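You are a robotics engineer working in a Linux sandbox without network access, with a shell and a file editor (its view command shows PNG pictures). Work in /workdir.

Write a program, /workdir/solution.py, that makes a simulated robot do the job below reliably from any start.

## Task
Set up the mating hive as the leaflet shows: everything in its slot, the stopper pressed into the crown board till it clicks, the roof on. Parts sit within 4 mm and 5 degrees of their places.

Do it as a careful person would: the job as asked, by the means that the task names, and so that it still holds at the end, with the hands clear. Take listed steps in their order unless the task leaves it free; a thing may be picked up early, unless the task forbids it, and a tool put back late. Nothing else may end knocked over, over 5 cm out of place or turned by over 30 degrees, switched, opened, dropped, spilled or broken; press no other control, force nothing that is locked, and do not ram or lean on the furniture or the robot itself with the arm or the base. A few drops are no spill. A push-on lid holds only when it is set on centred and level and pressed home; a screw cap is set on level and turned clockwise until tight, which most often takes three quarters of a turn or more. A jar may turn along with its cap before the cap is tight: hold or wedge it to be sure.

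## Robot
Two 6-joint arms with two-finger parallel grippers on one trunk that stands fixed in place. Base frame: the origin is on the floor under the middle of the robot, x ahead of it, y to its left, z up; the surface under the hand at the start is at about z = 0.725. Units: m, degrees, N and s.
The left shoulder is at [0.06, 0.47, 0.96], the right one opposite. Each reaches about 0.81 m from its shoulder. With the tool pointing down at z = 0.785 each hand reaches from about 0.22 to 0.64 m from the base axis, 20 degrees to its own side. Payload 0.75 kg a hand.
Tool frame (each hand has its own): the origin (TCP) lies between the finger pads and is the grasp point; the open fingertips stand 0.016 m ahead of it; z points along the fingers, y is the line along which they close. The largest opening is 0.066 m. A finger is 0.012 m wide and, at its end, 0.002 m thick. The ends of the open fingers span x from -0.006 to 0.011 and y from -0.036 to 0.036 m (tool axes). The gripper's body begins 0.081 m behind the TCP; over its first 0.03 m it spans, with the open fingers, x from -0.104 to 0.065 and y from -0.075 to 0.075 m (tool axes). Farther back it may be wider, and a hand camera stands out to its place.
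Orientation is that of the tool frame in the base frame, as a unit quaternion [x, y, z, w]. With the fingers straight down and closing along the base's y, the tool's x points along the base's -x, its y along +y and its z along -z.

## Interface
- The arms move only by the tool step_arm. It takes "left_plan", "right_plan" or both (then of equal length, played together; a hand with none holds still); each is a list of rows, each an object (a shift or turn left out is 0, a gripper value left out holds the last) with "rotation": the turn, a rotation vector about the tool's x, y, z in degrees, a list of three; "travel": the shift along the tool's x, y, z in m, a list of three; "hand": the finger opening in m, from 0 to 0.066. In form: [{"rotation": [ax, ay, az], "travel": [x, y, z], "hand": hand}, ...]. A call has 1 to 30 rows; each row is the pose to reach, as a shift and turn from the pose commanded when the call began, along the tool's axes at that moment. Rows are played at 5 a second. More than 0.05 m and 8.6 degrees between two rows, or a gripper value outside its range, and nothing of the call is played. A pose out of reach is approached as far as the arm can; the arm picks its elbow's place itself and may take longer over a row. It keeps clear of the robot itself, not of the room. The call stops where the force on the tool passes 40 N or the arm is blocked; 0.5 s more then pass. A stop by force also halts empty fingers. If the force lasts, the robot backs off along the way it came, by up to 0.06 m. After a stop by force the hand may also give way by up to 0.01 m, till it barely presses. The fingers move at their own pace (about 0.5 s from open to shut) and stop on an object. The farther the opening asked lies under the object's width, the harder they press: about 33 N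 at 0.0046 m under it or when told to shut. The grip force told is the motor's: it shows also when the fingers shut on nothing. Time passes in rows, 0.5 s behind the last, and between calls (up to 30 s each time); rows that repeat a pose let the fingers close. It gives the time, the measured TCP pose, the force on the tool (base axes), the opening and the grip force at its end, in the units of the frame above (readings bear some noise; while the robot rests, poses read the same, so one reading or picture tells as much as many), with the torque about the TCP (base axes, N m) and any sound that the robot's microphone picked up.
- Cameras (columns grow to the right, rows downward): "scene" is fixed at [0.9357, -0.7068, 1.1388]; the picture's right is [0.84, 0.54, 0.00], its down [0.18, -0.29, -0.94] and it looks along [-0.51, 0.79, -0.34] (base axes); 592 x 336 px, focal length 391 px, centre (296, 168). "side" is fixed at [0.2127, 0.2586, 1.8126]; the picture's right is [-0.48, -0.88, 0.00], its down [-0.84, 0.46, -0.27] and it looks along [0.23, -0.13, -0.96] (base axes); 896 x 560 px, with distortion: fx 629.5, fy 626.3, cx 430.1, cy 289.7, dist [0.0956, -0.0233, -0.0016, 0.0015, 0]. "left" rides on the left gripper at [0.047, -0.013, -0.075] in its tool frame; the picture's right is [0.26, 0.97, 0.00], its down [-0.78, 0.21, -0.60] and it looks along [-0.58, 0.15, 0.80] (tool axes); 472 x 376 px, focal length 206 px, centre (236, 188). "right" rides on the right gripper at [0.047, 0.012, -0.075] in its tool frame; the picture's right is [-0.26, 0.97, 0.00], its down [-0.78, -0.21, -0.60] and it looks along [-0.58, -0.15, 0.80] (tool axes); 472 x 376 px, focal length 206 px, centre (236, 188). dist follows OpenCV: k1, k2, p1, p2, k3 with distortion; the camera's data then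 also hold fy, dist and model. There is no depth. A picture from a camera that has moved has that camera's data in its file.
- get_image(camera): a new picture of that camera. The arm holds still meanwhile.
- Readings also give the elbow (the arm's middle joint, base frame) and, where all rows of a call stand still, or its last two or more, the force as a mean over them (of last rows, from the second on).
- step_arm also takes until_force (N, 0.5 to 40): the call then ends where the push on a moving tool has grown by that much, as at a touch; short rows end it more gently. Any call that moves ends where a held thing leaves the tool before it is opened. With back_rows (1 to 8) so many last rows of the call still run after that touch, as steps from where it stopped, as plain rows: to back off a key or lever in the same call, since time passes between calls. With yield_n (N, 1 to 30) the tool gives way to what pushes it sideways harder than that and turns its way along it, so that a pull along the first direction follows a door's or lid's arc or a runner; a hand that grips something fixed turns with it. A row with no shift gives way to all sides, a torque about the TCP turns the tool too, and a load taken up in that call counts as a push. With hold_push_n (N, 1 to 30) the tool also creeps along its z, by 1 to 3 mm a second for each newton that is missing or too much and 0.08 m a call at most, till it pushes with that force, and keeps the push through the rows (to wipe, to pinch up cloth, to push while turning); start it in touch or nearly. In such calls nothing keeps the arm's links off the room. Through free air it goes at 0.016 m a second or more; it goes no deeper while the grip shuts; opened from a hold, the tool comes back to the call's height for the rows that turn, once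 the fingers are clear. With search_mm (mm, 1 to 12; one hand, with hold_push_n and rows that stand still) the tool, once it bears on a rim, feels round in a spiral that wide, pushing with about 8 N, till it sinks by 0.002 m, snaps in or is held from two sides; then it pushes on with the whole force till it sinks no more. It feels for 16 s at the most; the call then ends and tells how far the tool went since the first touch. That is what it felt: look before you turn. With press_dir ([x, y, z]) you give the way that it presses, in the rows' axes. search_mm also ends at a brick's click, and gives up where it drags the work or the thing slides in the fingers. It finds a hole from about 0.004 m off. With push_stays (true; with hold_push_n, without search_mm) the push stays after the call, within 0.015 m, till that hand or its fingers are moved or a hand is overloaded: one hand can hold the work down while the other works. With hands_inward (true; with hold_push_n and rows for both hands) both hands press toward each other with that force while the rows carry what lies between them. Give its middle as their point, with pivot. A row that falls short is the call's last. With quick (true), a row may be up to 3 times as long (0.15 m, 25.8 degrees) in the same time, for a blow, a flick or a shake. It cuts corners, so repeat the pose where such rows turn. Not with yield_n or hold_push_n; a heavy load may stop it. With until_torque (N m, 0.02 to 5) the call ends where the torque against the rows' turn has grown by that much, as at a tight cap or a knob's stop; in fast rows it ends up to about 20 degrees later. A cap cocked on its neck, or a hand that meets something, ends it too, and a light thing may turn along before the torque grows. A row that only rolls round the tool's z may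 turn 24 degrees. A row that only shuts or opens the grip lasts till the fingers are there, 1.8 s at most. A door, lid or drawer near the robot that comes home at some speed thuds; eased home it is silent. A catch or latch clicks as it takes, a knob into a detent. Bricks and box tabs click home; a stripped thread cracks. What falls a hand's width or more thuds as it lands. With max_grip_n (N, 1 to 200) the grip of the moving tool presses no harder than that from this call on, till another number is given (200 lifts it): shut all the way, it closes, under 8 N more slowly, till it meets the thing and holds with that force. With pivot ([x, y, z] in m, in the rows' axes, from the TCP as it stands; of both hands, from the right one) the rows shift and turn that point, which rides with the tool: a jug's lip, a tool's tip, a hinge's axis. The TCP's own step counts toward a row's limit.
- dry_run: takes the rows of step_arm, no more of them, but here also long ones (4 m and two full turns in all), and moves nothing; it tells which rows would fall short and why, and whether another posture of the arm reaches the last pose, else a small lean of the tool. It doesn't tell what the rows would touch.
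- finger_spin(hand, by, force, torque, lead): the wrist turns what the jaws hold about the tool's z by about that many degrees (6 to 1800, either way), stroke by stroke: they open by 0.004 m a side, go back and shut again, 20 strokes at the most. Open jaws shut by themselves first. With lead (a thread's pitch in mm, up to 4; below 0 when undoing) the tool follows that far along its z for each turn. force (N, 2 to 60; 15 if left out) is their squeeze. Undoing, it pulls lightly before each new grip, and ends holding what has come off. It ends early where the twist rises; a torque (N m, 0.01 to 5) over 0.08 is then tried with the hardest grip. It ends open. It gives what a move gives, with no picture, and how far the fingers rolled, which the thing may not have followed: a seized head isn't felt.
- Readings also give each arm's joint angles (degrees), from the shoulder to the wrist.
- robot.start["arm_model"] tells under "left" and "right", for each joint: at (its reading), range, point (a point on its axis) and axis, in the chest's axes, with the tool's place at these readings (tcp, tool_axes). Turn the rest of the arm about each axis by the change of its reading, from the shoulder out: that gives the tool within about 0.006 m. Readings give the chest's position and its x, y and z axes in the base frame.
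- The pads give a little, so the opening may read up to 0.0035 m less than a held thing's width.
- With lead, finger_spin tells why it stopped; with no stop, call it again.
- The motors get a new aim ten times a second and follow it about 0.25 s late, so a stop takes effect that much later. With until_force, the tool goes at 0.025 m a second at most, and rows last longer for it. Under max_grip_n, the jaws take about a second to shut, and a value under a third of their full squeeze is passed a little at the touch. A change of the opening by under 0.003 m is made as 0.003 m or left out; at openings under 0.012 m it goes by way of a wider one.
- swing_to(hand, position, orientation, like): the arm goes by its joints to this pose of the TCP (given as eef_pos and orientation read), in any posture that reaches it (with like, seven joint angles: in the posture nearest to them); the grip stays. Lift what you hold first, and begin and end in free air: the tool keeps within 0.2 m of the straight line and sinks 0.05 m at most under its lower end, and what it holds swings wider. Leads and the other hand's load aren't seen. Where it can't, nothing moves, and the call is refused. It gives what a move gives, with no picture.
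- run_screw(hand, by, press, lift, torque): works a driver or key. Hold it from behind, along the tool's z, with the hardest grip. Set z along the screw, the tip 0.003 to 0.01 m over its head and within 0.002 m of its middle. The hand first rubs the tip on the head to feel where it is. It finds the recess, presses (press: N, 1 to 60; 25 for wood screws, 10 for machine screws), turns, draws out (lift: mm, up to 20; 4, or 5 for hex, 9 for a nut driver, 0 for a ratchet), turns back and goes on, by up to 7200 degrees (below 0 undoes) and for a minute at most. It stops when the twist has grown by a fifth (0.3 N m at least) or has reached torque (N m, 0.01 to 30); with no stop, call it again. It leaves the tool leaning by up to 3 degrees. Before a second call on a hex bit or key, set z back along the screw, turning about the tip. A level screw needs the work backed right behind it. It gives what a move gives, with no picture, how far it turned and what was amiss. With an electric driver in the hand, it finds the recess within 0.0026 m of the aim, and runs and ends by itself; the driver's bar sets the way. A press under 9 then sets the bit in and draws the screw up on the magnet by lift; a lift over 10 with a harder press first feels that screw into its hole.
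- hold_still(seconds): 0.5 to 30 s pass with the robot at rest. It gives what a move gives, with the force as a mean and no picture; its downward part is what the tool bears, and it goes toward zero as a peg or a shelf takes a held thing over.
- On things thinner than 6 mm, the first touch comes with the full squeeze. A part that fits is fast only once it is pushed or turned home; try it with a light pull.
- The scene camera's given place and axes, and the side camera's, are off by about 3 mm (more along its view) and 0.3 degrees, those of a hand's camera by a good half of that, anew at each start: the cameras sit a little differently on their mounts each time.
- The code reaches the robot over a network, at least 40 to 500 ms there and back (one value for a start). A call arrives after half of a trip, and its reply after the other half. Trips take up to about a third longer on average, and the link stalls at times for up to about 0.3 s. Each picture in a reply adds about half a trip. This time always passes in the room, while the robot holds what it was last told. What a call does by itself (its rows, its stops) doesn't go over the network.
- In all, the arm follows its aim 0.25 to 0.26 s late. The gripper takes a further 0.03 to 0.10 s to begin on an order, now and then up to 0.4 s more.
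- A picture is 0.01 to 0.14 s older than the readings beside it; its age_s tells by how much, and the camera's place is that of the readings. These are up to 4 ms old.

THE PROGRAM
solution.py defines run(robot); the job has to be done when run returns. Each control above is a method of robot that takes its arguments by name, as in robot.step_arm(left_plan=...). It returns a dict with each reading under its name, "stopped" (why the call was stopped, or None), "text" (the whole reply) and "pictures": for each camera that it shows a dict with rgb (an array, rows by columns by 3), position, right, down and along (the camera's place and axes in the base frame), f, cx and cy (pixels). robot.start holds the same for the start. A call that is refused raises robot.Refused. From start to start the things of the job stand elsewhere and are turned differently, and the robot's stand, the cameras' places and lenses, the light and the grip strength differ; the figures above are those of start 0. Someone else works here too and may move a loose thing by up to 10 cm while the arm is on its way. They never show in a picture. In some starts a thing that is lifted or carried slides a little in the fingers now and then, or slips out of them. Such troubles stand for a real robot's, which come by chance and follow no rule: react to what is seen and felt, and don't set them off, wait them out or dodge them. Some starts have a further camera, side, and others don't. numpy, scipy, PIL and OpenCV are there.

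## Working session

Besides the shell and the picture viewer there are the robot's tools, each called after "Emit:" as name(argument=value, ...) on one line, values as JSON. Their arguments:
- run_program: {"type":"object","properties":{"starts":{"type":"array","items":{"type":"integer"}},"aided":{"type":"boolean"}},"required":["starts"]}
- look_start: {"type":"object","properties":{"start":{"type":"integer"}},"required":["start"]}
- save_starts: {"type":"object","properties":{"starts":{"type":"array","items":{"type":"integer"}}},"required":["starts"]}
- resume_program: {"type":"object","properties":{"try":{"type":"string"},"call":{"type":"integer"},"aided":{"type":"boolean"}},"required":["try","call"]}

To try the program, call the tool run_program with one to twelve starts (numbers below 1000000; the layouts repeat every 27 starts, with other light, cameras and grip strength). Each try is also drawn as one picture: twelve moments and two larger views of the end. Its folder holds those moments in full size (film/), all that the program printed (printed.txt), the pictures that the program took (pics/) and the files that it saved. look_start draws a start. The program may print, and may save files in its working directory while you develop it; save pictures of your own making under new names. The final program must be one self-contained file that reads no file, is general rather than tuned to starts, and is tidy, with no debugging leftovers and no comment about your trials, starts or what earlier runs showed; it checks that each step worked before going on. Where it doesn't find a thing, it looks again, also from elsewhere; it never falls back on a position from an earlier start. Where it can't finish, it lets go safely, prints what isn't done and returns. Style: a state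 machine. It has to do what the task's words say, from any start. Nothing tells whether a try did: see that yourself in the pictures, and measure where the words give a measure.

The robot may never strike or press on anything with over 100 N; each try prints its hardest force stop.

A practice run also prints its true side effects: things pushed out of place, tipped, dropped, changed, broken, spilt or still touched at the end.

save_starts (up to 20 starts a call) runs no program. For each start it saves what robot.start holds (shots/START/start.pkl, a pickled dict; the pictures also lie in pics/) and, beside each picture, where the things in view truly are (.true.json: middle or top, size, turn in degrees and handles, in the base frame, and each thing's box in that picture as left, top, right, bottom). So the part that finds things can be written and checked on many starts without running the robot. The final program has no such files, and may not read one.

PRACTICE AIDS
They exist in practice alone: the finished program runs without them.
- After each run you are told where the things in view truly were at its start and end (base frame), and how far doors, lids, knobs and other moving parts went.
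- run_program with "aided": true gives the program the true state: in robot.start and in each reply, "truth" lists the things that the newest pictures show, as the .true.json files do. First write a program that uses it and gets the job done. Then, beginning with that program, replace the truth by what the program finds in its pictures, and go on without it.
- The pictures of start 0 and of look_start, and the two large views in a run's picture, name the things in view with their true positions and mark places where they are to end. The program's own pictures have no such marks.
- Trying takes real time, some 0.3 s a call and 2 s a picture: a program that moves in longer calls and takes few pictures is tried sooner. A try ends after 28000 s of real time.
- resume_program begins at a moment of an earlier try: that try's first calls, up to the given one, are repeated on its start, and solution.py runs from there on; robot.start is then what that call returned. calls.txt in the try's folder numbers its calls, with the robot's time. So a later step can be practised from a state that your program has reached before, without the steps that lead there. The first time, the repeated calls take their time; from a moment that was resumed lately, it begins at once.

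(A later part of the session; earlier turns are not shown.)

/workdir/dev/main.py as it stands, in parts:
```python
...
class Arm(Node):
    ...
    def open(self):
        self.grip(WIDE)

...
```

Emit:
run_program(starts=[3069,3070,3071,3072,3073,3074,3075,3076,3077,3078,3079,3080], aided=true)

```text
start 3069: the program ran to its end; ended at 1018 s after 519 calls; force stops 0; side effects: none; picture: runs/073_start3069/film.png
truly, at the start (base frame, m): mating hive middle [0.338, 0.108, 0.784], turned -150.0 degrees; fondant feeder middle [0.494, -0.401, 0.773], turned 46.0 degrees; comb frame middle [0.453, -0.109, 0.781], turned -85.0 degrees; comb frame middle [0.457, -0.153, 0.781], turned -85.0 degrees; comb frame middle [0.461, -0.197, 0.781], turned -85.0 degrees; comb frame middle [0.465, -0.241, 0.781], turned -85.0 degrees; queen excluder middle [0.468, -0.28, 0.786], turned -85.0 degrees; entrance slide middle [0.3, -0.115, 0.73], turned 23.0 degrees; crown board middle [0.586, 0.379, 0.736], turned 23.0 degrees; hive roof middle [0.289, 0.396, 0.758], turned -81.0 degrees; stopper middle [0.613, -0.248, 0.736], turned -134.0 degrees; slide holder middle [0.31, -0.2, 0.741], turned 0.0 degrees; frame holder middle [0.461, -0.192, 0.738], turned -85.0 degrees; leaflet middle [0.706, 0.04, 0.858], turned -101.0 degrees
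truly, at the end (base frame, m): mating hive middle [0.332, 0.038, 0.784], turned -154.0 degrees; fondant feeder middle [0.267, -0.007, 0.785], turned -154.0 degrees; comb frame middle [0.351, 0.035, 0.793], turned 26.0 degrees; comb frame middle [0.32, 0.019, 0.793], turned -153.0 degrees; comb frame middle [0.381, 0.05, 0.793], turned 26.0 degrees; comb frame middle [0.413, 0.065, 0.793], turned 26.0 degrees; queen excluder middle [0.295, 0.008, 0.786], turned -154.0 degrees; entrance slide middle [0.339, 0.116, 0.765], turned -154.0 degrees; crown board middle [0.337, 0.028, 0.848], turned 26.0 degrees; hive roof middle [0.337, 0.029, 0.862], turned 26.0 degrees; stopper middle [0.337, 0.028, 0.848], turned -132.0 degrees; slide holder middle [0.31, -0.2, 0.741], turned 0.0 degrees; frame holder middle [0.461, -0.192, 0.738], turned -85.0 degrees
Trouble: not where it was: mating hive x1; The hive is set up x1 |  519  1018s END placed ['slide', 'exclud', 'feeder', 'fr1', 'fr2', 'fr3', 'fr4', 'board', 'stoppe', 'roof'] real 1088s

start 3070: the program ran to its end; ended at 1142 s after 541 calls; force stops 0; side effects: none; picture: runs/073_start3070/film.png
truly, at the start (base frame, m): mating hive middle [0.389, 0.005, 0.784], turned -13.0 degrees; fondant feeder middle [0.337, -0.197, 0.773], turned -84.0 degrees; comb frame middle [0.504, -0.181, 0.781], turned -93.0 degrees; comb frame middle [0.502, -0.225, 0.781], turned -93.0 degrees; comb frame middle [0.5, -0.269, 0.781], turned -93.0 degrees; comb frame middle [0.498, -0.313, 0.781], turned -93.0 degrees; queen excluder middle [0.496, -0.353, 0.786], turned -93.0 degrees; entrance slide middle [0.514, -0.42, 0.73], turned 157.0 degrees; crown board middle [0.464, 0.268, 0.736], turned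 -92.0 degrees; hive roof middle [0.294, 0.303, 0.758], turned -97.0 degrees; stopper middle [0.327, -0.472, 0.736], turned -54.0 degrees; slide holder middle [0.31, -0.3, 0.741], turned 0.0 degrees; frame holder middle [0.5, -0.265, 0.738], turned -93.0 degrees
truly, at the end (base frame, m): mating hive middle [0.355, -0.007, 0.784], turned -50.0 degrees; fondant feeder middle [0.415, -0.06, 0.785], turned -50.0 degrees; comb frame middle [0.354, 0.012, 0.793], turned -50.0 degrees; comb frame middle [0.377, -0.015, 0.793], turned 130.0 degrees; comb frame middle [0.332, 0.038, 0.793], turned 130.0 degrees; comb frame middle [0.309, 0.064, 0.793], turned 130.0 degrees; queen excluder middle [0.392, -0.036, 0.786], turned 130.0 degrees; entrance slide middle [0.278, -0.019, 0.765], turned -50.0 degrees; crown board middle [0.364, 0.001, 0.848], turned -50.0 degrees; hive roof middle [0.363, 0.0, 0.862], turned -51.0 degrees; stopper middle [0.364, 0.001, 0.848], turned -41.0 degrees; slide holder middle [0.31, -0.3, 0.741], turned 0.0 degrees; frame holder middle [0.5, -0.265, 0.738], turned -93.0 degrees
Trouble: not where it was: entrance slide x1; Trouble: the right arm was stopped (stopped in row 7 (right hand): the x1; The hive is set up x1 |  541  1142s END placed ['slide', 'exclud', 'feeder', 'fr1', 'fr2', 'fr3', 'fr4', 'board', 'stoppe', 'roof'] real 1174s

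start 3071: the program ran to its end; ended at 1159 s after 618 calls; force stops 0; side effects: none; picture: runs/073_start3071/film.png
truly, at the start (base frame, m): mating hive middle [0.401, 0.111, 0.784], turned -88.0 degrees; fondant feeder middle [0.28, -0.083, 0.773], turned 108.0 degrees; comb frame middle [0.481, -0.134, 0.781], turned -92.0 degrees; comb frame middle [0.479, -0.178, 0.781], turned -92.0 degrees; comb frame middle [0.478, -0.222, 0.781], turned -92.0 degrees; comb frame middle [0.476, -0.266, 0.781], turned -92.0 degrees; queen excluder middle [0.474, -0.306, 0.786], turned -92.0 degrees; entrance slide middle [0.266, -0.303, 0.73], turned 43.0 degrees; crown board middle [0.559, 0.479, 0.736], turned 5.0 degrees; hive roof middle [0.316, 0.405, 0.758], turned -90.0 degrees; stopper middle [0.393, -0.431, 0.736], turned 89.0 degrees; slide holder middle [0.31, -0.2, 0.741], turned 0.0 degrees; frame holder middle [0.478, -0.218, 0.738], turned -92.0 degrees; leaflet middle [0.73, 0.069, 0.858], turned -77.0 degrees
truly, at the end (base frame, m): mating hive middle [0.346, 0.051, 0.784], turned -180.0 degrees; fondant feeder middle [0.267, 0.039, 0.785], turned 0.0 degrees; comb frame middle [0.361, 0.04, 0.793], turned 0.0 degrees; comb frame middle [0.326, 0.041, 0.793], turned 0.0 degrees; comb frame middle [0.396, 0.04, 0.793], turned 180.0 degrees; comb frame middle [0.431, 0.04, 0.793], turned 0.0 degrees; queen excluder middle [0.3, 0.041, 0.786], turned 0.0 degrees; entrance slide middle [0.386, 0.118, 0.765], turned -180.0 degrees; crown board middle [0.345, 0.04, 0.848], turned 0.0 degrees; hive roof middle [0.346, 0.041, 0.862], turned 0.0 degrees; stopper middle [0.345, 0.04, 0.848], turned 81.0 degrees; slide holder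 middle [0.31, -0.2, 0.741], turned 0.0 degrees; frame holder middle [0.478, -0.218, 0.738], turned -92.0 degrees
The hive is set up x1 |  618  1159s END placed ['slide', 'exclud', 'feeder', 'fr1', 'fr2', 'fr3', 'fr4', 'board', 'stoppe', 'roof'] real 1214s

start 3072: the program ran to its end; ended at 1020 s after 558 calls; force stops 0; side effects: none; picture: runs/073_start3072/film.png
truly, at the start (base frame, m): mating hive middle [0.45, -0.002, 0.784], turned 57.0 degrees; fondant feeder middle [0.294, -0.208, 0.773], turned -99.0 degrees; comb frame middle [0.492, -0.232, 0.781], turned -109.0 degrees; comb frame middle [0.478, -0.274, 0.781], turned -109.0 degrees; comb frame middle [0.464, -0.316, 0.781], turned -109.0 degrees; comb frame middle [0.45, -0.357, 0.781], turned -109.0 degrees; queen excluder middle [0.437, -0.395, 0.786], turned -109.0 degrees; entrance slide middle [0.276, -0.117, 0.73], turned -103.0 degrees; crown board middle [0.555, 0.378, 0.736], turned -146.0 degrees; hive roof middle [0.312, 0.284, 0.758], turned -94.0 degrees; stopper middle [0.323, -0.387, 0.736], turned -96.0 degrees; slide holder middle [0.31, -0.3, 0.741], turned 0.0 degrees; frame holder middle [0.465, -0.311, 0.738], turned -109.0 degrees
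truly, at the end (base frame, m): mating hive middle [0.393, -0.019, 0.784], turned -55.0 degrees; fondant feeder middle [0.447, -0.078, 0.785], turned -55.0 degrees; comb frame middle [0.394, 0.0, 0.793], turned 125.0 degrees; comb frame middle [0.414, -0.028, 0.793], turned -55.0 degrees; comb frame middle [0.373, 0.029, 0.793], turned -55.0 degrees; comb frame middle [0.353, 0.057, 0.793], turned 125.0 degrees; queen excluder middle [0.428, -0.049, 0.786], turned 125.0 degrees; entrance slide middle [0.315, -0.025, 0.765], turned -55.0 degrees; crown board middle [0.403, -0.012, 0.848], turned -55.0 degrees; hive roof middle [0.4, -0.011, 0.862], turned 125.0 degrees; stopper middle [0.403, -0.012, 0.848], turned 127.0 degrees; slide holder middle [0.31, -0.3, 0.741], turned 0.0 degrees; frame holder middle [0.465, -0.311, 0.738], turned -109.0 degrees
The hive is set up x1 |  558  1020s END placed ['slide', 'exclud', 'feeder', 'fr1', 'fr2', 'fr3', 'fr4', 'board', 'stoppe', 'roof'] real 1097s

start 3073: the program ran to its end; ended at 1180 s after 675 calls; force stops 0; side effects: none; picture: runs/073_start3073/film.png
truly, at the start (base frame, m): mating hive middle [0.482, 0.089, 0.784], turned 36.0 degrees; fondant feeder middle [0.386, -0.111, 0.773], turned -98.0 degrees; comb frame middle [0.586, -0.097, 0.781], turned -94.0 degrees; comb frame middle [0.583, -0.141, 0.781], turned -94.0 degrees; comb frame middle [0.58, -0.185, 0.781], turned -94.0 degrees; comb frame middle [0.578, -0.229, 0.781], turned -94.0 degrees; queen excluder middle [0.575, -0.269, 0.786], turned -94.0 degrees; entrance slide middle [0.543, -0.348, 0.73], turned -59.0 degrees; crown board middle [0.62, 0.407, 0.736], turned -100.0 degrees; hive roof middle [0.415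, 0.429, 0.758], turned -101.0 degrees; stopper middle [0.474, -0.384, 0.736], turned 26.0 degrees; slide holder middle [0.41, -0.2, 0.741], turned 0.0 degrees; frame holder middle [0.581, -0.18, 0.738], turned -94.0 degrees
truly, at the end (base frame, m): mating hive middle [0.42, 0.06, 0.784], turned 178.0 degrees; fondant feeder middle [0.341, 0.053, 0.785], turned -2.0 degrees; comb frame middle [0.435, 0.048, 0.793], turned -2.0 degrees; comb frame middle [0.4, 0.05, 0.793], turned -2.0 degrees; comb frame middle [0.47, 0.046, 0.793], turned -2.0 degrees; comb frame middle [0.505, 0.044, 0.793], turned -3.0 degrees; queen excluder middle [0.373, 0.052, 0.786], turned -2.0 degrees; entrance slide middle [0.462, 0.125, 0.765], turned 178.0 degrees; crown board middle [0.42, 0.048, 0.848], turned 177.0 degrees; hive roof middle [0.421, 0.049, 0.862], turned -2.0 degrees; stopper middle [0.42, 0.048, 0.848], turned -80.0 degrees; slide holder middle [0.41, -0.2, 0.741], turned 0.0 degrees
Trouble: not where it was: crown board x1; The hive is set up x1 |  675  1180s END placed ['slide', 'exclud', 'feeder', 'fr1', 'fr2', 'fr3', 'fr4', 'board', 'stoppe', 'roof'] real 1267s

start 3074: the program ran to its end; ended at 919 s after 503 calls; force stops 0; side effects: none; picture: runs/073_start3074/film.png
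truly, at the start (base frame, m): mating hive middle [0.412, -0.015, 0.784], turned -98.0 degrees; fondant feeder middle [0.231, -0.092, 0.773], turned -163.0 degrees; comb frame middle [0.44, -0.185, 0.781], turned -90.0 degrees; comb frame middle [0.44, -0.229, 0.781], turned -90.0 degrees; comb frame middle [0.44, -0.273, 0.781], turned -90.0 degrees; comb frame middle [0.44, -0.317, 0.781], turned -90.0 degrees; queen excluder middle [0.44, -0.357, 0.786], turned -90.0 degrees; entrance slide middle [0.282, -0.43, 0.73], turned 148.0 degrees; crown board middle [0.494, 0.31, 0.736], turned -85.0 degrees; hive roof middle [0.302, 0.283, 0.758], turned -78.0 degrees; stopper middle [0.471, -0.411, 0.736], turned -160.0 degrees; slide holder middle [0.31, -0.3, 0.741], turned 0.0 degrees; frame holder middle [0.44, -0.269, 0.738], turned -90.0 degrees; leaflet middle [0.731, -0.058, 0.858], turned -81.0 degrees
truly, at the end (base frame, m): mating hive middle [0.368, -0.026, 0.784], turned -75.0 degrees; fondant feeder middle [0.399, -0.1, 0.785], turned -75.0 degrees; comb frame middle [0.376, -0.008, 0.793], turned -75.0 degrees; comb frame middle [0.385, -0.043, 0.793], turned -75.0 degrees; comb frame middle [0.367, 0.026, 0.793], turned 105.0 degrees; comb frame middle [0.358, 0.058, 0.793], turned -75.0 degrees; queen excluder middle [0.391, -0.068, 0.786], turned -75.0 degrees; entrance slide middle [0.293, -0.005, 0.765], turned -75.0 degrees; crown board middle [0.379, -0.022, 0.848], turned 105.0 degrees; hive roof middle [0.378, -0.023, 0.862], turned 104.0 degrees; stopper middle [0.379, -0.022, 0.848], turned 70.0 degrees; slide holder middle [0.31, -0.3, 0.741], turned 0.0 degrees; frame holder middle [0.44, -0.269, 0.738], turned -90.0 degrees
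The hive is set up x1 |  503   919s END placed ['slide', 'exclud', 'feeder', 'fr1', 'fr2', 'fr3', 'fr4', 'board', 'stoppe', 'roof'] real 1013s

start 3075: the program ran to its end; ended at 1167 s after 611 calls; force stops 0; side effects: none; picture: runs/073_start3075/film.png
truly, at the start (base frame, m): mating hive middle [0.427, 0.01, 0.784], turned 0.0 degrees; fondant feeder middle [0.367, -0.224, 0.773], turned -12.0 degrees; comb frame middle [0.479, -0.279, 0.781], turned -90.0 degrees; comb frame middle [0.479, -0.323, 0.781], turned -90.0 degrees; comb frame middle [0.479, -0.367, 0.781], turned -90.0 degrees; comb frame middle [0.48, -0.411, 0.781], turned -90.0 degrees; queen excluder middle [0.48, -0.451, 0.786], turned -90.0 degrees; entrance slide middle [0.297, -0.506, 0.73], turned -92.0 degrees; crown board middle [0.524, 0.258, 0.736], turned -93.0 degrees; hive roof middle [0.301, 0.276, 0.758], turned -100.0 degrees; stopper middle [0.46, -0.19, 0.736], turned 144.0 degrees; slide holder middle [0.31, -0.35, 0.741], turned 0.0 degrees; frame holder middle [0.479, -0.363, 0.738], turned -90.0 degrees; leaflet middle [0.725, -0.096, 0.858], turned -86.0 degrees
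truly, at the end (base frame, m): mating hive middle [0.353, -0.003, 0.784], turned 156.0 degrees; fondant feeder middle [0.277, 0.019, 0.785], turned 156.0 degrees; comb frame middle [0.363, -0.018, 0.793], turned 156.0 degrees; comb frame middle [0.33, -0.005, 0.793], turned -24.0 degrees; comb frame middle [0.395, -0.034, 0.793], turned -24.0 degrees; comb frame middle [0.426, -0.047, 0.793], turned 156.0 degrees; queen excluder middle [0.307, 0.007, 0.786], turned -24.0 degrees; entrance slide middle [0.418, 0.042, 0.765], turned 156.0 degrees; crown board middle [0.35, -0.012, 0.848], turned -24.0 degrees; hive roof middle [0.347, -0.012, 0.862], turned -24.0 degrees; stopper middle [0.35, -0.012, 0.848], turned 122.0 degrees; slide holder middle [0.31, -0.35, 0.741], turned 0.0 degrees; frame holder middle [0.479, -0.363, 0.738], turned -90.0 degrees
The hive is set up x1 |  611  1167s END placed ['slide', 'exclud', 'feeder', 'fr1', 'fr2', 'fr3', 'fr4', 'board', 'stoppe', 'roof'] real 1190s

start 3076: the program ran to its end; ended at 1003 s after 520 calls; force stops 0; side effects: none; picture: runs/073_start3076/film.png
truly, at the start (base frame, m): mating hive middle [0.399, 0.02, 0.784], turned -174.0 degrees; fondant feeder middle [0.25, -0.125, 0.773], turned -103.0 degrees; comb frame middle [0.49, -0.119, 0.781], turned -87.0 degrees; comb frame middle [0.492, -0.163, 0.781], turned -87.0 degrees; comb frame middle [0.495, -0.207, 0.781], turned -87.0 degrees; comb frame middle [0.498, -0.251, 0.781], turned -87.0 degrees; queen excluder middle [0.5, -0.29, 0.786], turned -87.0 degrees; entrance slide middle [0.402, -0.4, 0.73], turned 126.0 degrees; crown board middle [0.468, 0.314, 0.736], turned 92.0 degrees; hive roof middle [0.293,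 0.257, 0.758], turned 89.0 degrees; stopper middle [0.284, -0.342, 0.736], turned -33.0 degrees; slide holder middle [0.31, -0.25, 0.741], turned 0.0 degrees; frame holder middle [0.495, -0.202, 0.738], turned -87.0 degrees; leaflet middle [0.701, 0.178, 0.858], turned -75.0 degrees
truly, at the end (base frame, m): mating hive middle [0.4, 0.02, 0.784], turned -174.0 degrees; fondant feeder middle [0.322, 0.0, 0.785], turned -174.0 degrees; comb frame middle [0.416, 0.011, 0.793], turned 6.0 degrees; comb frame middle [0.381, 0.007, 0.793], turned 6.0 degrees; comb frame middle [0.451, 0.015, 0.793], turned 6.0 degrees; comb frame middle [0.485, 0.017, 0.793], turned 6.0 degrees; queen excluder middle [0.356, 0.005, 0.786], turned 6.0 degrees; entrance slide middle [0.432, 0.091, 0.765], turned -174.0 degrees; crown board middle [0.402, 0.009, 0.848], turned -174.0 degrees; hive roof middle [0.401, 0.008, 0.862], turned -174.0 degrees; stopper middle [0.402, 0.009, 0.848], turned 89.0 degrees; slide holder middle [0.31, -0.25, 0.741], turned 0.0 degrees; frame holder middle [0.495, -0.202, 0.738], turned -87.0 degrees
Trouble: the fingers met something on their way to the comb frame 2 x1; The hive is set up x1 |  520  1003s END placed ['slide', 'exclud', 'feeder', 'fr1', 'fr2', 'fr3', 'fr4', 'board', 'stoppe', 'roof'] real 1121s

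start 3077: the program ran to its end; ended at 1050 s after 565 calls; force stops 0; side effects: none; picture: runs/073_start3077/film.png
truly, at the start (base frame, m): mating hive middle [0.496, -0.024, 0.784], turned 88.0 degrees; fondant feeder middle [0.312, 0.008, 0.773], turned -32.0 degrees; comb frame middle [0.523, -0.186, 0.781], turned -88.0 degrees; comb frame middle [0.525, -0.23, 0.781], turned -88.0 degrees; comb frame middle [0.526, -0.274, 0.781], turned -88.0 degrees; comb frame middle [0.528, -0.318, 0.781], turned -88.0 degrees; queen excluder middle [0.529, -0.358, 0.786], turned -88.0 degrees; entrance slide middle [0.584, -0.415, 0.73], turned 133.0 degrees; crown board middle [0.639, 0.327, 0.736], turned 92.0 degrees; hive roof middle [0.328, 0.301, 0.758], turned -87.0 degrees; stopper middle [0.385, -0.426, 0.736], turned 75.0 degrees; slide holder middle [0.36, -0.3, 0.741], turned 0.0 degrees; frame holder middle [0.526, -0.269, 0.738], turned -88.0 degrees
truly, at the end (base frame, m): mating hive middle [0.374, -0.013, 0.784], turned 132.0 degrees; fondant feeder middle [0.311, 0.039, 0.785], turned -48.0 degrees; comb frame middle [0.375, -0.032, 0.793], turned 132.0 degrees; comb frame middle [0.351, -0.006, 0.793], turned 132.0 degrees; comb frame middle [0.398, -0.059, 0.793], turned -48.0 degrees; comb frame middle [0.422, -0.083, 0.793], turned -48.0 degrees; queen excluder middle [0.336, 0.014, 0.786], turned 132.0 degrees; entrance slide middle [0.451, 0.001, 0.765], turned 132.0 degrees; crown board middle [0.364, -0.02, 0.848], turned 132.0 degrees; hive roof middle [0.365, -0.019, 0.862], turned 132.0 degrees; stopper middle [0.364, -0.02, 0.848], turned 87.0 degrees; slide holder middle [0.36, -0.3, 0.741], turned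 0.0 degrees; frame holder middle [0.526, -0.269, 0.738], turned -88.0 degrees
The hive is set up x1 |  565  1050s END placed ['slide', 'exclud', 'feeder', 'fr1', 'fr2', 'fr3', 'fr4', 'board', 'stoppe', 'roof'] real 1111s

start 3078: the program ran to its end; ended at 962 s after 524 calls; force stops 0; side effects: none; picture: runs/073_start3078/film.png
truly, at the start (base frame, m): mating hive middle [0.519, 0.141, 0.784], turned -179.0 degrees; fondant feeder middle [0.364, -0.062, 0.773], turned 159.0 degrees; comb frame middle [0.553, -0.025, 0.781], turned -91.0 degrees; comb frame middle [0.552, -0.069, 0.781], turned -91.0 degrees; comb frame middle [0.551, -0.113, 0.781], turned -91.0 degrees; comb frame middle [0.55, -0.157, 0.781], turned -91.0 degrees; queen excluder middle [0.549, -0.197, 0.786], turned -91.0 degrees; entrance slide middle [0.637, -0.279, 0.73], turned -98.0 degrees; crown board middle [0.639, 0.42, 0.736], turned 155.0 degrees; hive roof middle [0.378, 0.403, 0.758], turned -84.0 degrees; stopper middle [0.319, -0.217, 0.736], turned 32.0 degrees; slide holder middle [0.41, -0.2, 0.741], turned 0.0 degrees; frame holder middle [0.551, -0.109, 0.738], turned -91.0 degrees
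truly, at the end (base frame, m): mating hive middle [0.41, 0.127, 0.784], turned 152.0 degrees; fondant feeder middle [0.334, 0.155, 0.785], turned -28.0 degrees; comb frame middle [0.418, 0.111, 0.793], turned -28.0 degrees; comb frame middle [0.387, 0.128, 0.793], turned -28.0 degrees; comb frame middle [0.448, 0.095, 0.793], turned -28.0 degrees; comb frame middle [0.479, 0.077, 0.793], turned -28.0 degrees; queen excluder middle [0.364, 0.138, 0.786], turned -28.0 degrees; entrance slide middle [0.477, 0.167, 0.765], turned 152.0 degrees; crown board middle [0.405, 0.117, 0.848], turned 152.0 degrees; hive roof middle [0.404, 0.115, 0.862], turned 152.0 degrees; stopper middle [0.405, 0.117, 0.848], turned 172.0 degrees; slide holder middle [0.41, -0.2, 0.741], turned 0.0 degrees
The hive is set up x1 |  524   962s END placed ['slide', 'exclud', 'feeder', 'fr1', 'fr2', 'fr3', 'fr4', 'board', 'stoppe', 'roof'] real 1063s

start 3079: the program ran to its end; ended at 1146 s after 585 calls; force stops 0; side effects: none; picture: runs/073_start3079/film.png
truly, at the start (base frame, m): mating hive middle [0.547, -0.004, 0.784], turned 111.0 degrees; fondant feeder middle [0.35, -0.07, 0.773], turned 0.0 degrees; comb frame middle [0.557, -0.185, 0.781], turned -92.0 degrees; comb frame middle [0.556, -0.229, 0.781], turned -92.0 degrees; comb frame middle [0.554, -0.273, 0.781], turned -92.0 degrees; comb frame middle [0.553, -0.317, 0.781], turned -92.0 degrees; queen excluder middle [0.551, -0.357, 0.786], turned -92.0 degrees; entrance slide middle [0.309, -0.163, 0.73], turned 89.0 degrees; crown board middle [0.596, 0.306, 0.736], turned -83.0 degrees; hive roof middle [0.406, 0.291, 0.758], turned -104.0 degrees; stopper middle [0.38, -0.391, 0.736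], turned -84.0 degrees; slide holder middle [0.354, -0.212, 0.741], turned 1.0 degrees; frame holder middle [0.554, -0.269, 0.738], turned -92.0 degrees
truly, at the end (base frame, m): mating hive middle [0.448, 0.051, 0.784], turned 157.0 degrees; fondant feeder middle [0.37, 0.072, 0.785], turned -23.0 degrees; comb frame middle [0.459, 0.036, 0.793], turned -23.0 degrees; comb frame middle [0.426, 0.049, 0.793], turned -24.0 degrees; comb frame middle [0.489, 0.022, 0.793], turned -23.0 degrees; comb frame middle [0.521, 0.008, 0.793], turned -23.0 degrees; queen excluder middle [0.402, 0.06, 0.786], turned -23.0 degrees; entrance slide middle [0.511, 0.098, 0.765], turned 157.0 degrees; crown board middle [0.444, 0.042, 0.848], turned -23.0 degrees; hive roof middle [0.443, 0.041, 0.862], turned -23.0 degrees; stopper middle [0.444, 0.042, 0.848], turned 109.0 degrees; slide holder middle [0.354, -0.212, 0.741], turned 1.0 degrees; frame holder middle [0.554, -0.269, 0.738], turned -92.0 degrees
The hive is set up x1 |  585  1146s END placed ['slide', 'exclud', 'feeder', 'fr1', 'fr2', 'fr3', 'fr4', 'board', 'stoppe', 'roof'] real 1178s

start 3080: the program ran to its end; ended at 1174 s after 583 calls; force stops 0; side effects: none; picture: runs/073_start3080/film.png
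truly, at the start (base frame, m): mating hive middle [0.464, 0.133, 0.784], turned -85.0 degrees; fondant feeder middle [0.312, 0.093, 0.773], turned 165.0 degrees; comb frame middle [0.472, -0.036, 0.781], turned -91.0 degrees; comb frame middle [0.472, -0.08, 0.781], turned -91.0 degrees; comb frame middle [0.471, -0.124, 0.781], turned -91.0 degrees; comb frame middle [0.47, -0.168, 0.781], turned -91.0 degrees; queen excluder middle [0.469, -0.208, 0.786], turned -91.0 degrees; entrance slide middle [0.295, -0.013, 0.73], turned -178.0 degrees; crown board middle [0.491, 0.477, 0.736], turned 93.0 degrees; hive roof middle [0.287, 0.417, 0.758], turned -80.0 degrees; stopper middle [0.313, -0.24, 0.736], turned -75.0 degrees; slide holder middle [0.31, -0.15, 0.741], turned 0.0 degrees; frame holder middle [0.471, -0.12, 0.738], turned -91.0 degrees; leaflet middle [0.714, 0.135, 0.858], turned -93.0 degrees
truly, at the end (base frame, m): mating hive middle [0.463, 0.133, 0.784], turned -85.0 degrees; fondant feeder middle [0.482, 0.055, 0.785], turned -85.0 degrees; comb frame middle [0.473, 0.148, 0.793], turned -86.0 degrees; comb frame middle [0.476, 0.114, 0.793], turned 95.0 degrees; comb frame middle [0.47, 0.183, 0.793], turned -85.0 degrees; comb frame middle [0.467, 0.219, 0.793], turned -85.0 degrees; queen excluder middle [0.479, 0.088, 0.786], turned 95.0 degrees; entrance slide middle [0.393, 0.167, 0.765], turned -85.0 degrees; crown board middle [0.473, 0.133, 0.848], turned -85.0 degrees; hive roof middle [0.474, 0.133, 0.862], turned 95.0 degrees; stopper middle [0.473, 0.133, 0.848], turned -120.0 degrees; slide holder middle [0.31, -0.15, 0.741], turned 0.0 degrees
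The hive is set up x1 |  583  1174s END placed ['slide', 'exclud', 'feeder', 'fr1', 'fr2', 'fr3', 'fr4', 'board', 'stoppe', 'roof'] real 1211s
```

```bash
cd /workdir/dev; python fin.py 073; cmp main.py main_v073.py && echo same; python lint.py | grep -v unused; grep -n -A3 "was stopped" /workdir/runs/073_start3070/log.txt | cut -c1-220; cat /workdir/solution.py
```

```text
board 12 med [ -0.2   0.2 123.    0.    0. ] min [ -1.   -1.6 123.   -1.    0. ] max [  1.5   1.2 123.    0.    0. ]
excluder 12 med [46.  -0.8 61.   0.   0. ] min [44.6 -1.4 61.   0.   0. ] max [46.7  1.  61.   0.   0. ]
feeder 12 med [79.3  0.4 60.   0.   0. ] min [78.1 -1.2 60.   0.   0. ] max [80.8  1.1 60.   0.   0. ]
frame0 12 med [-84.5   0.2  68.    0.    0. ] min [-85.5  -0.6  68.   -1.    0. ] max [-83.7   2.   68.    0.    0. ]
frame1 12 med [-50.1   0.2  68.    0.    0. ] min [-51.   -0.7  68.    0.    0. ] max [-48.6   1.9  68.    0.    0. ]
frame2 12 med [-15.1   0.1  68.    0.    0. ] min [-16.   -1.5  68.   -1.    0. ] max [-14.1   1.4  68.    0.    0. ]
frame3 12 med [20.1  0.2 68.   0.   0. ] min [19.1 -1.1 68.  -1.   0. ] max [20.8  1.4 68.   1.   0. ]
roof 12 med [ -0.1  -0.3 137.    0.    0. ] min [ -2.5  -1.  137.   -1.    0. ] max [  1.8   2.4 137.    0.    0. ]
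slide 12 med [-40. -78.  40.   0.   3.] min [-41.1 -78.9  40.    0.    2. ] max [-39.2 -77.4  40.    0.    3. ]
stopper 12 med [ -0.2   0.2 123.  -16.    0. ] min [ -1.   -1.6 123.  -78.    0. ] max [  1.5   1.2 123.   83.    0. ]
same
long lines 0 lines 2511
162:Trouble: the right arm was stopped (stopped in row 7 (right hand): the held thing left the tool; the commanded pose is now the measured one)
163- 380   804s match r hive 0.52/87 leafle 0.65/49 holder 0.55/437 board 0.31/4 holder 0.75/126  0.6s hive[-3.  0.  0.] y-1 t0/0 roof[-0. -9. -0.] y-1 t0/0
164- 382   808s match r hive 0.42/112 roof 0.24/8 holder 0.40/419 board 0.37/15 holder 0.17/1 stoppe 0.49/19  1.7s hive[-3.  1.  0.] y-0 t0/0 roof[ -1. -12.  -0.] y-0 t0/0
165- 382   808s spot comb frame 4 2 True 0.66/266 [ 0.49 -0.31  0.78] 6.3s fr4[-2. -1.  1.] y-0 t0/0
import sys; sys.path.insert(0,'/workdir/dev')
import dev
def run(robot): dev.run(robot,None)
```

```bash
cd /workdir/dev; sed -n 1,140p main.py; grep -n -i -E "start [0-9]|trial|earlier run|debug|TODO|open\(\"|pickle|imwrite" main.py
```

```text
"""Sets up the mating hive as its leaflet shows.

The hand cameras find every thing by fitting the edges of its known shape. A Kalman filter
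holds the poses of the things together with the errors of the arms' joint readings. A state
machine stands the hive within reach, then picks, seats and checks each part in its turn.
"""
import math
import re
from collections import Counter, namedtuple
from contextlib import suppress
from itertools import product

import cv2
import numpy as np
from scipy.sparse.csgraph import dijkstra
from scipy.spatial.transform import Rotation

MM = 0.001
TABLE = 0.725
EYE = np.eye(4)


# ------------------------------------------------------------------ geometry

def unit(v):
    v = np.asarray(v, float)
    return v / (np.linalg.norm(v, axis=-1, keepdims=True) + 1e-12)


def pose(p=(0, 0, 0), R=None):
    T = np.eye(4)
    T[:3, 3] = p
    if R is not None:
        T[:3, :3] = R
    return T


def shift(x=0, y=0, z=0):
    """A translation given in mm."""
    return pose((x * MM, y * MM, z * MM))


def turn(axis, degrees):
    return pose(R=cv2.Rodrigues(unit(axis) * math.radians(degrees))[0])


def rx(degrees):
    return turn((1, 0, 0), degrees)


def ry(degrees):
    return turn((0, 1, 0), degrees)


def rz(degrees):
    return turn((0, 0, 1), degrees)


def inv(T):
    out = np.zeros_like(T)
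    out[..., :3, :3] = np.swapaxes(T[..., :3, :3], -1, -2)
    out[..., :3, 3:] = -out[..., :3, :3] @ T[..., :3, 3:]
    out[..., 3, 3] = 1
    return out


def apply(T, points):
    return np.asarray(points) @ np.swapaxes(T[..., :3, :3], -1, -2) + (T[:3, 3] if T.ndim == 2 else T[..., None, :3, 3])


def step_pose(step):
    """The pose for a step: a shift in m, then a rotation vector in radians."""
    return pose(step[:3], cv2.Rodrigues(np.array(step[3:], float))[0])


def step_poses(steps):
    """step_pose for many steps at once."""
    out = np.tile(EYE, (len(steps), 1, 1))
    out[:, :3, :3], out[:, :3, 3] = Rotation.from_rotvec(steps[:, 3:]).as_matrix(), steps[:, :3]
    return out


def step_between(A, B):
    D = inv(A) @ B
    return np.r_[D[:3, 3], cv2.Rodrigues(D[:3, :3])[0].ravel()]


def angle_between(A, B):
    return math.degrees(np.linalg.norm(step_between(A, B)[3:]))


def adjoint(T):
    """Carries a small step from the axes of T to those that T is given in."""
    R = T[:3, :3]
    return np.block([[R, np.cross(T[:3, 3], R.T).T], [np.zeros((3, 3)), R]])


def spread(x, y, z, about_x, about_y, about_z):
    """Standard deviations of a pose, from mm and degrees."""
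    return np.diag([x * MM, y * MM, z * MM, *np.radians([about_x, about_y, about_z])])


def camera_pose(picture):
    u, _, v = np.linalg.svd(np.array([picture["right"], picture["down"], picture["along"]], float).T)
    return pose(picture["position"], u @ v)


CORNERS = np.array([(x, y, z) for x in (-1, 1) for y in (-1, 1) for z in (-1, 1)], float)


class Boxes:
    """Oriented boxes: a pose and three half sizes each."""

    def __init__(self, poses, halves):
        self.poses, self.halves = np.reshape(poses, (-1, 4, 4)), np.reshape(halves, (-1, 3))

    @classmethod
    def of(cls, spans):
        """From rows (x0, x1, y0, y1, z0, z1) in mm."""
        spans = np.array([s[:6] for s in spans], float).reshape(-1, 3, 2) * MM
        return cls([pose(c) for c in spans.mean(2)], np.ptp(spans, axis=2) / 2)

    def __add__(self, other):
        return Boxes(np.vstack([self.poses, other.poses]), np.vstack([self.halves, other.halves]))

    def moved(self, T):
        return Boxes(T @ self.poses, self.halves)

    def corners(self):
        return apply(self.poses, CORNERS * self.halves[:, None])

    def gaps(self, poses, others, far=0.04):
        """The least gap to the others, up to far, with these boxes at each of the poses."""
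        placed = np.reshape(poses, (-1, 1, 4, 4)) @ self.poses
        out = np.full(len(placed), far)
        back = inv(others.poses)
        radius = np.linalg.norm(self.halves, axis=1)
        for first in range(0, len(placed), 100):
            mine = placed[first:first + 100]
            local = np.abs(apply(back, mine[..., :3, 3].reshape(-1, 3))) - others.halves[:, None]
```

```bash
cd /workdir; cp dev/main.py solution.py; python -c "import ast;ast.parse(open('solution.py').read());print('ok')"; md5sum solution.py dev/main_v073.py
```

```text
ok
323b17f06719abbb1a4b5f78d9faf742  solution.py
323b17f06719abbb1a4b5f78d9faf742  dev/main_v073.py
```

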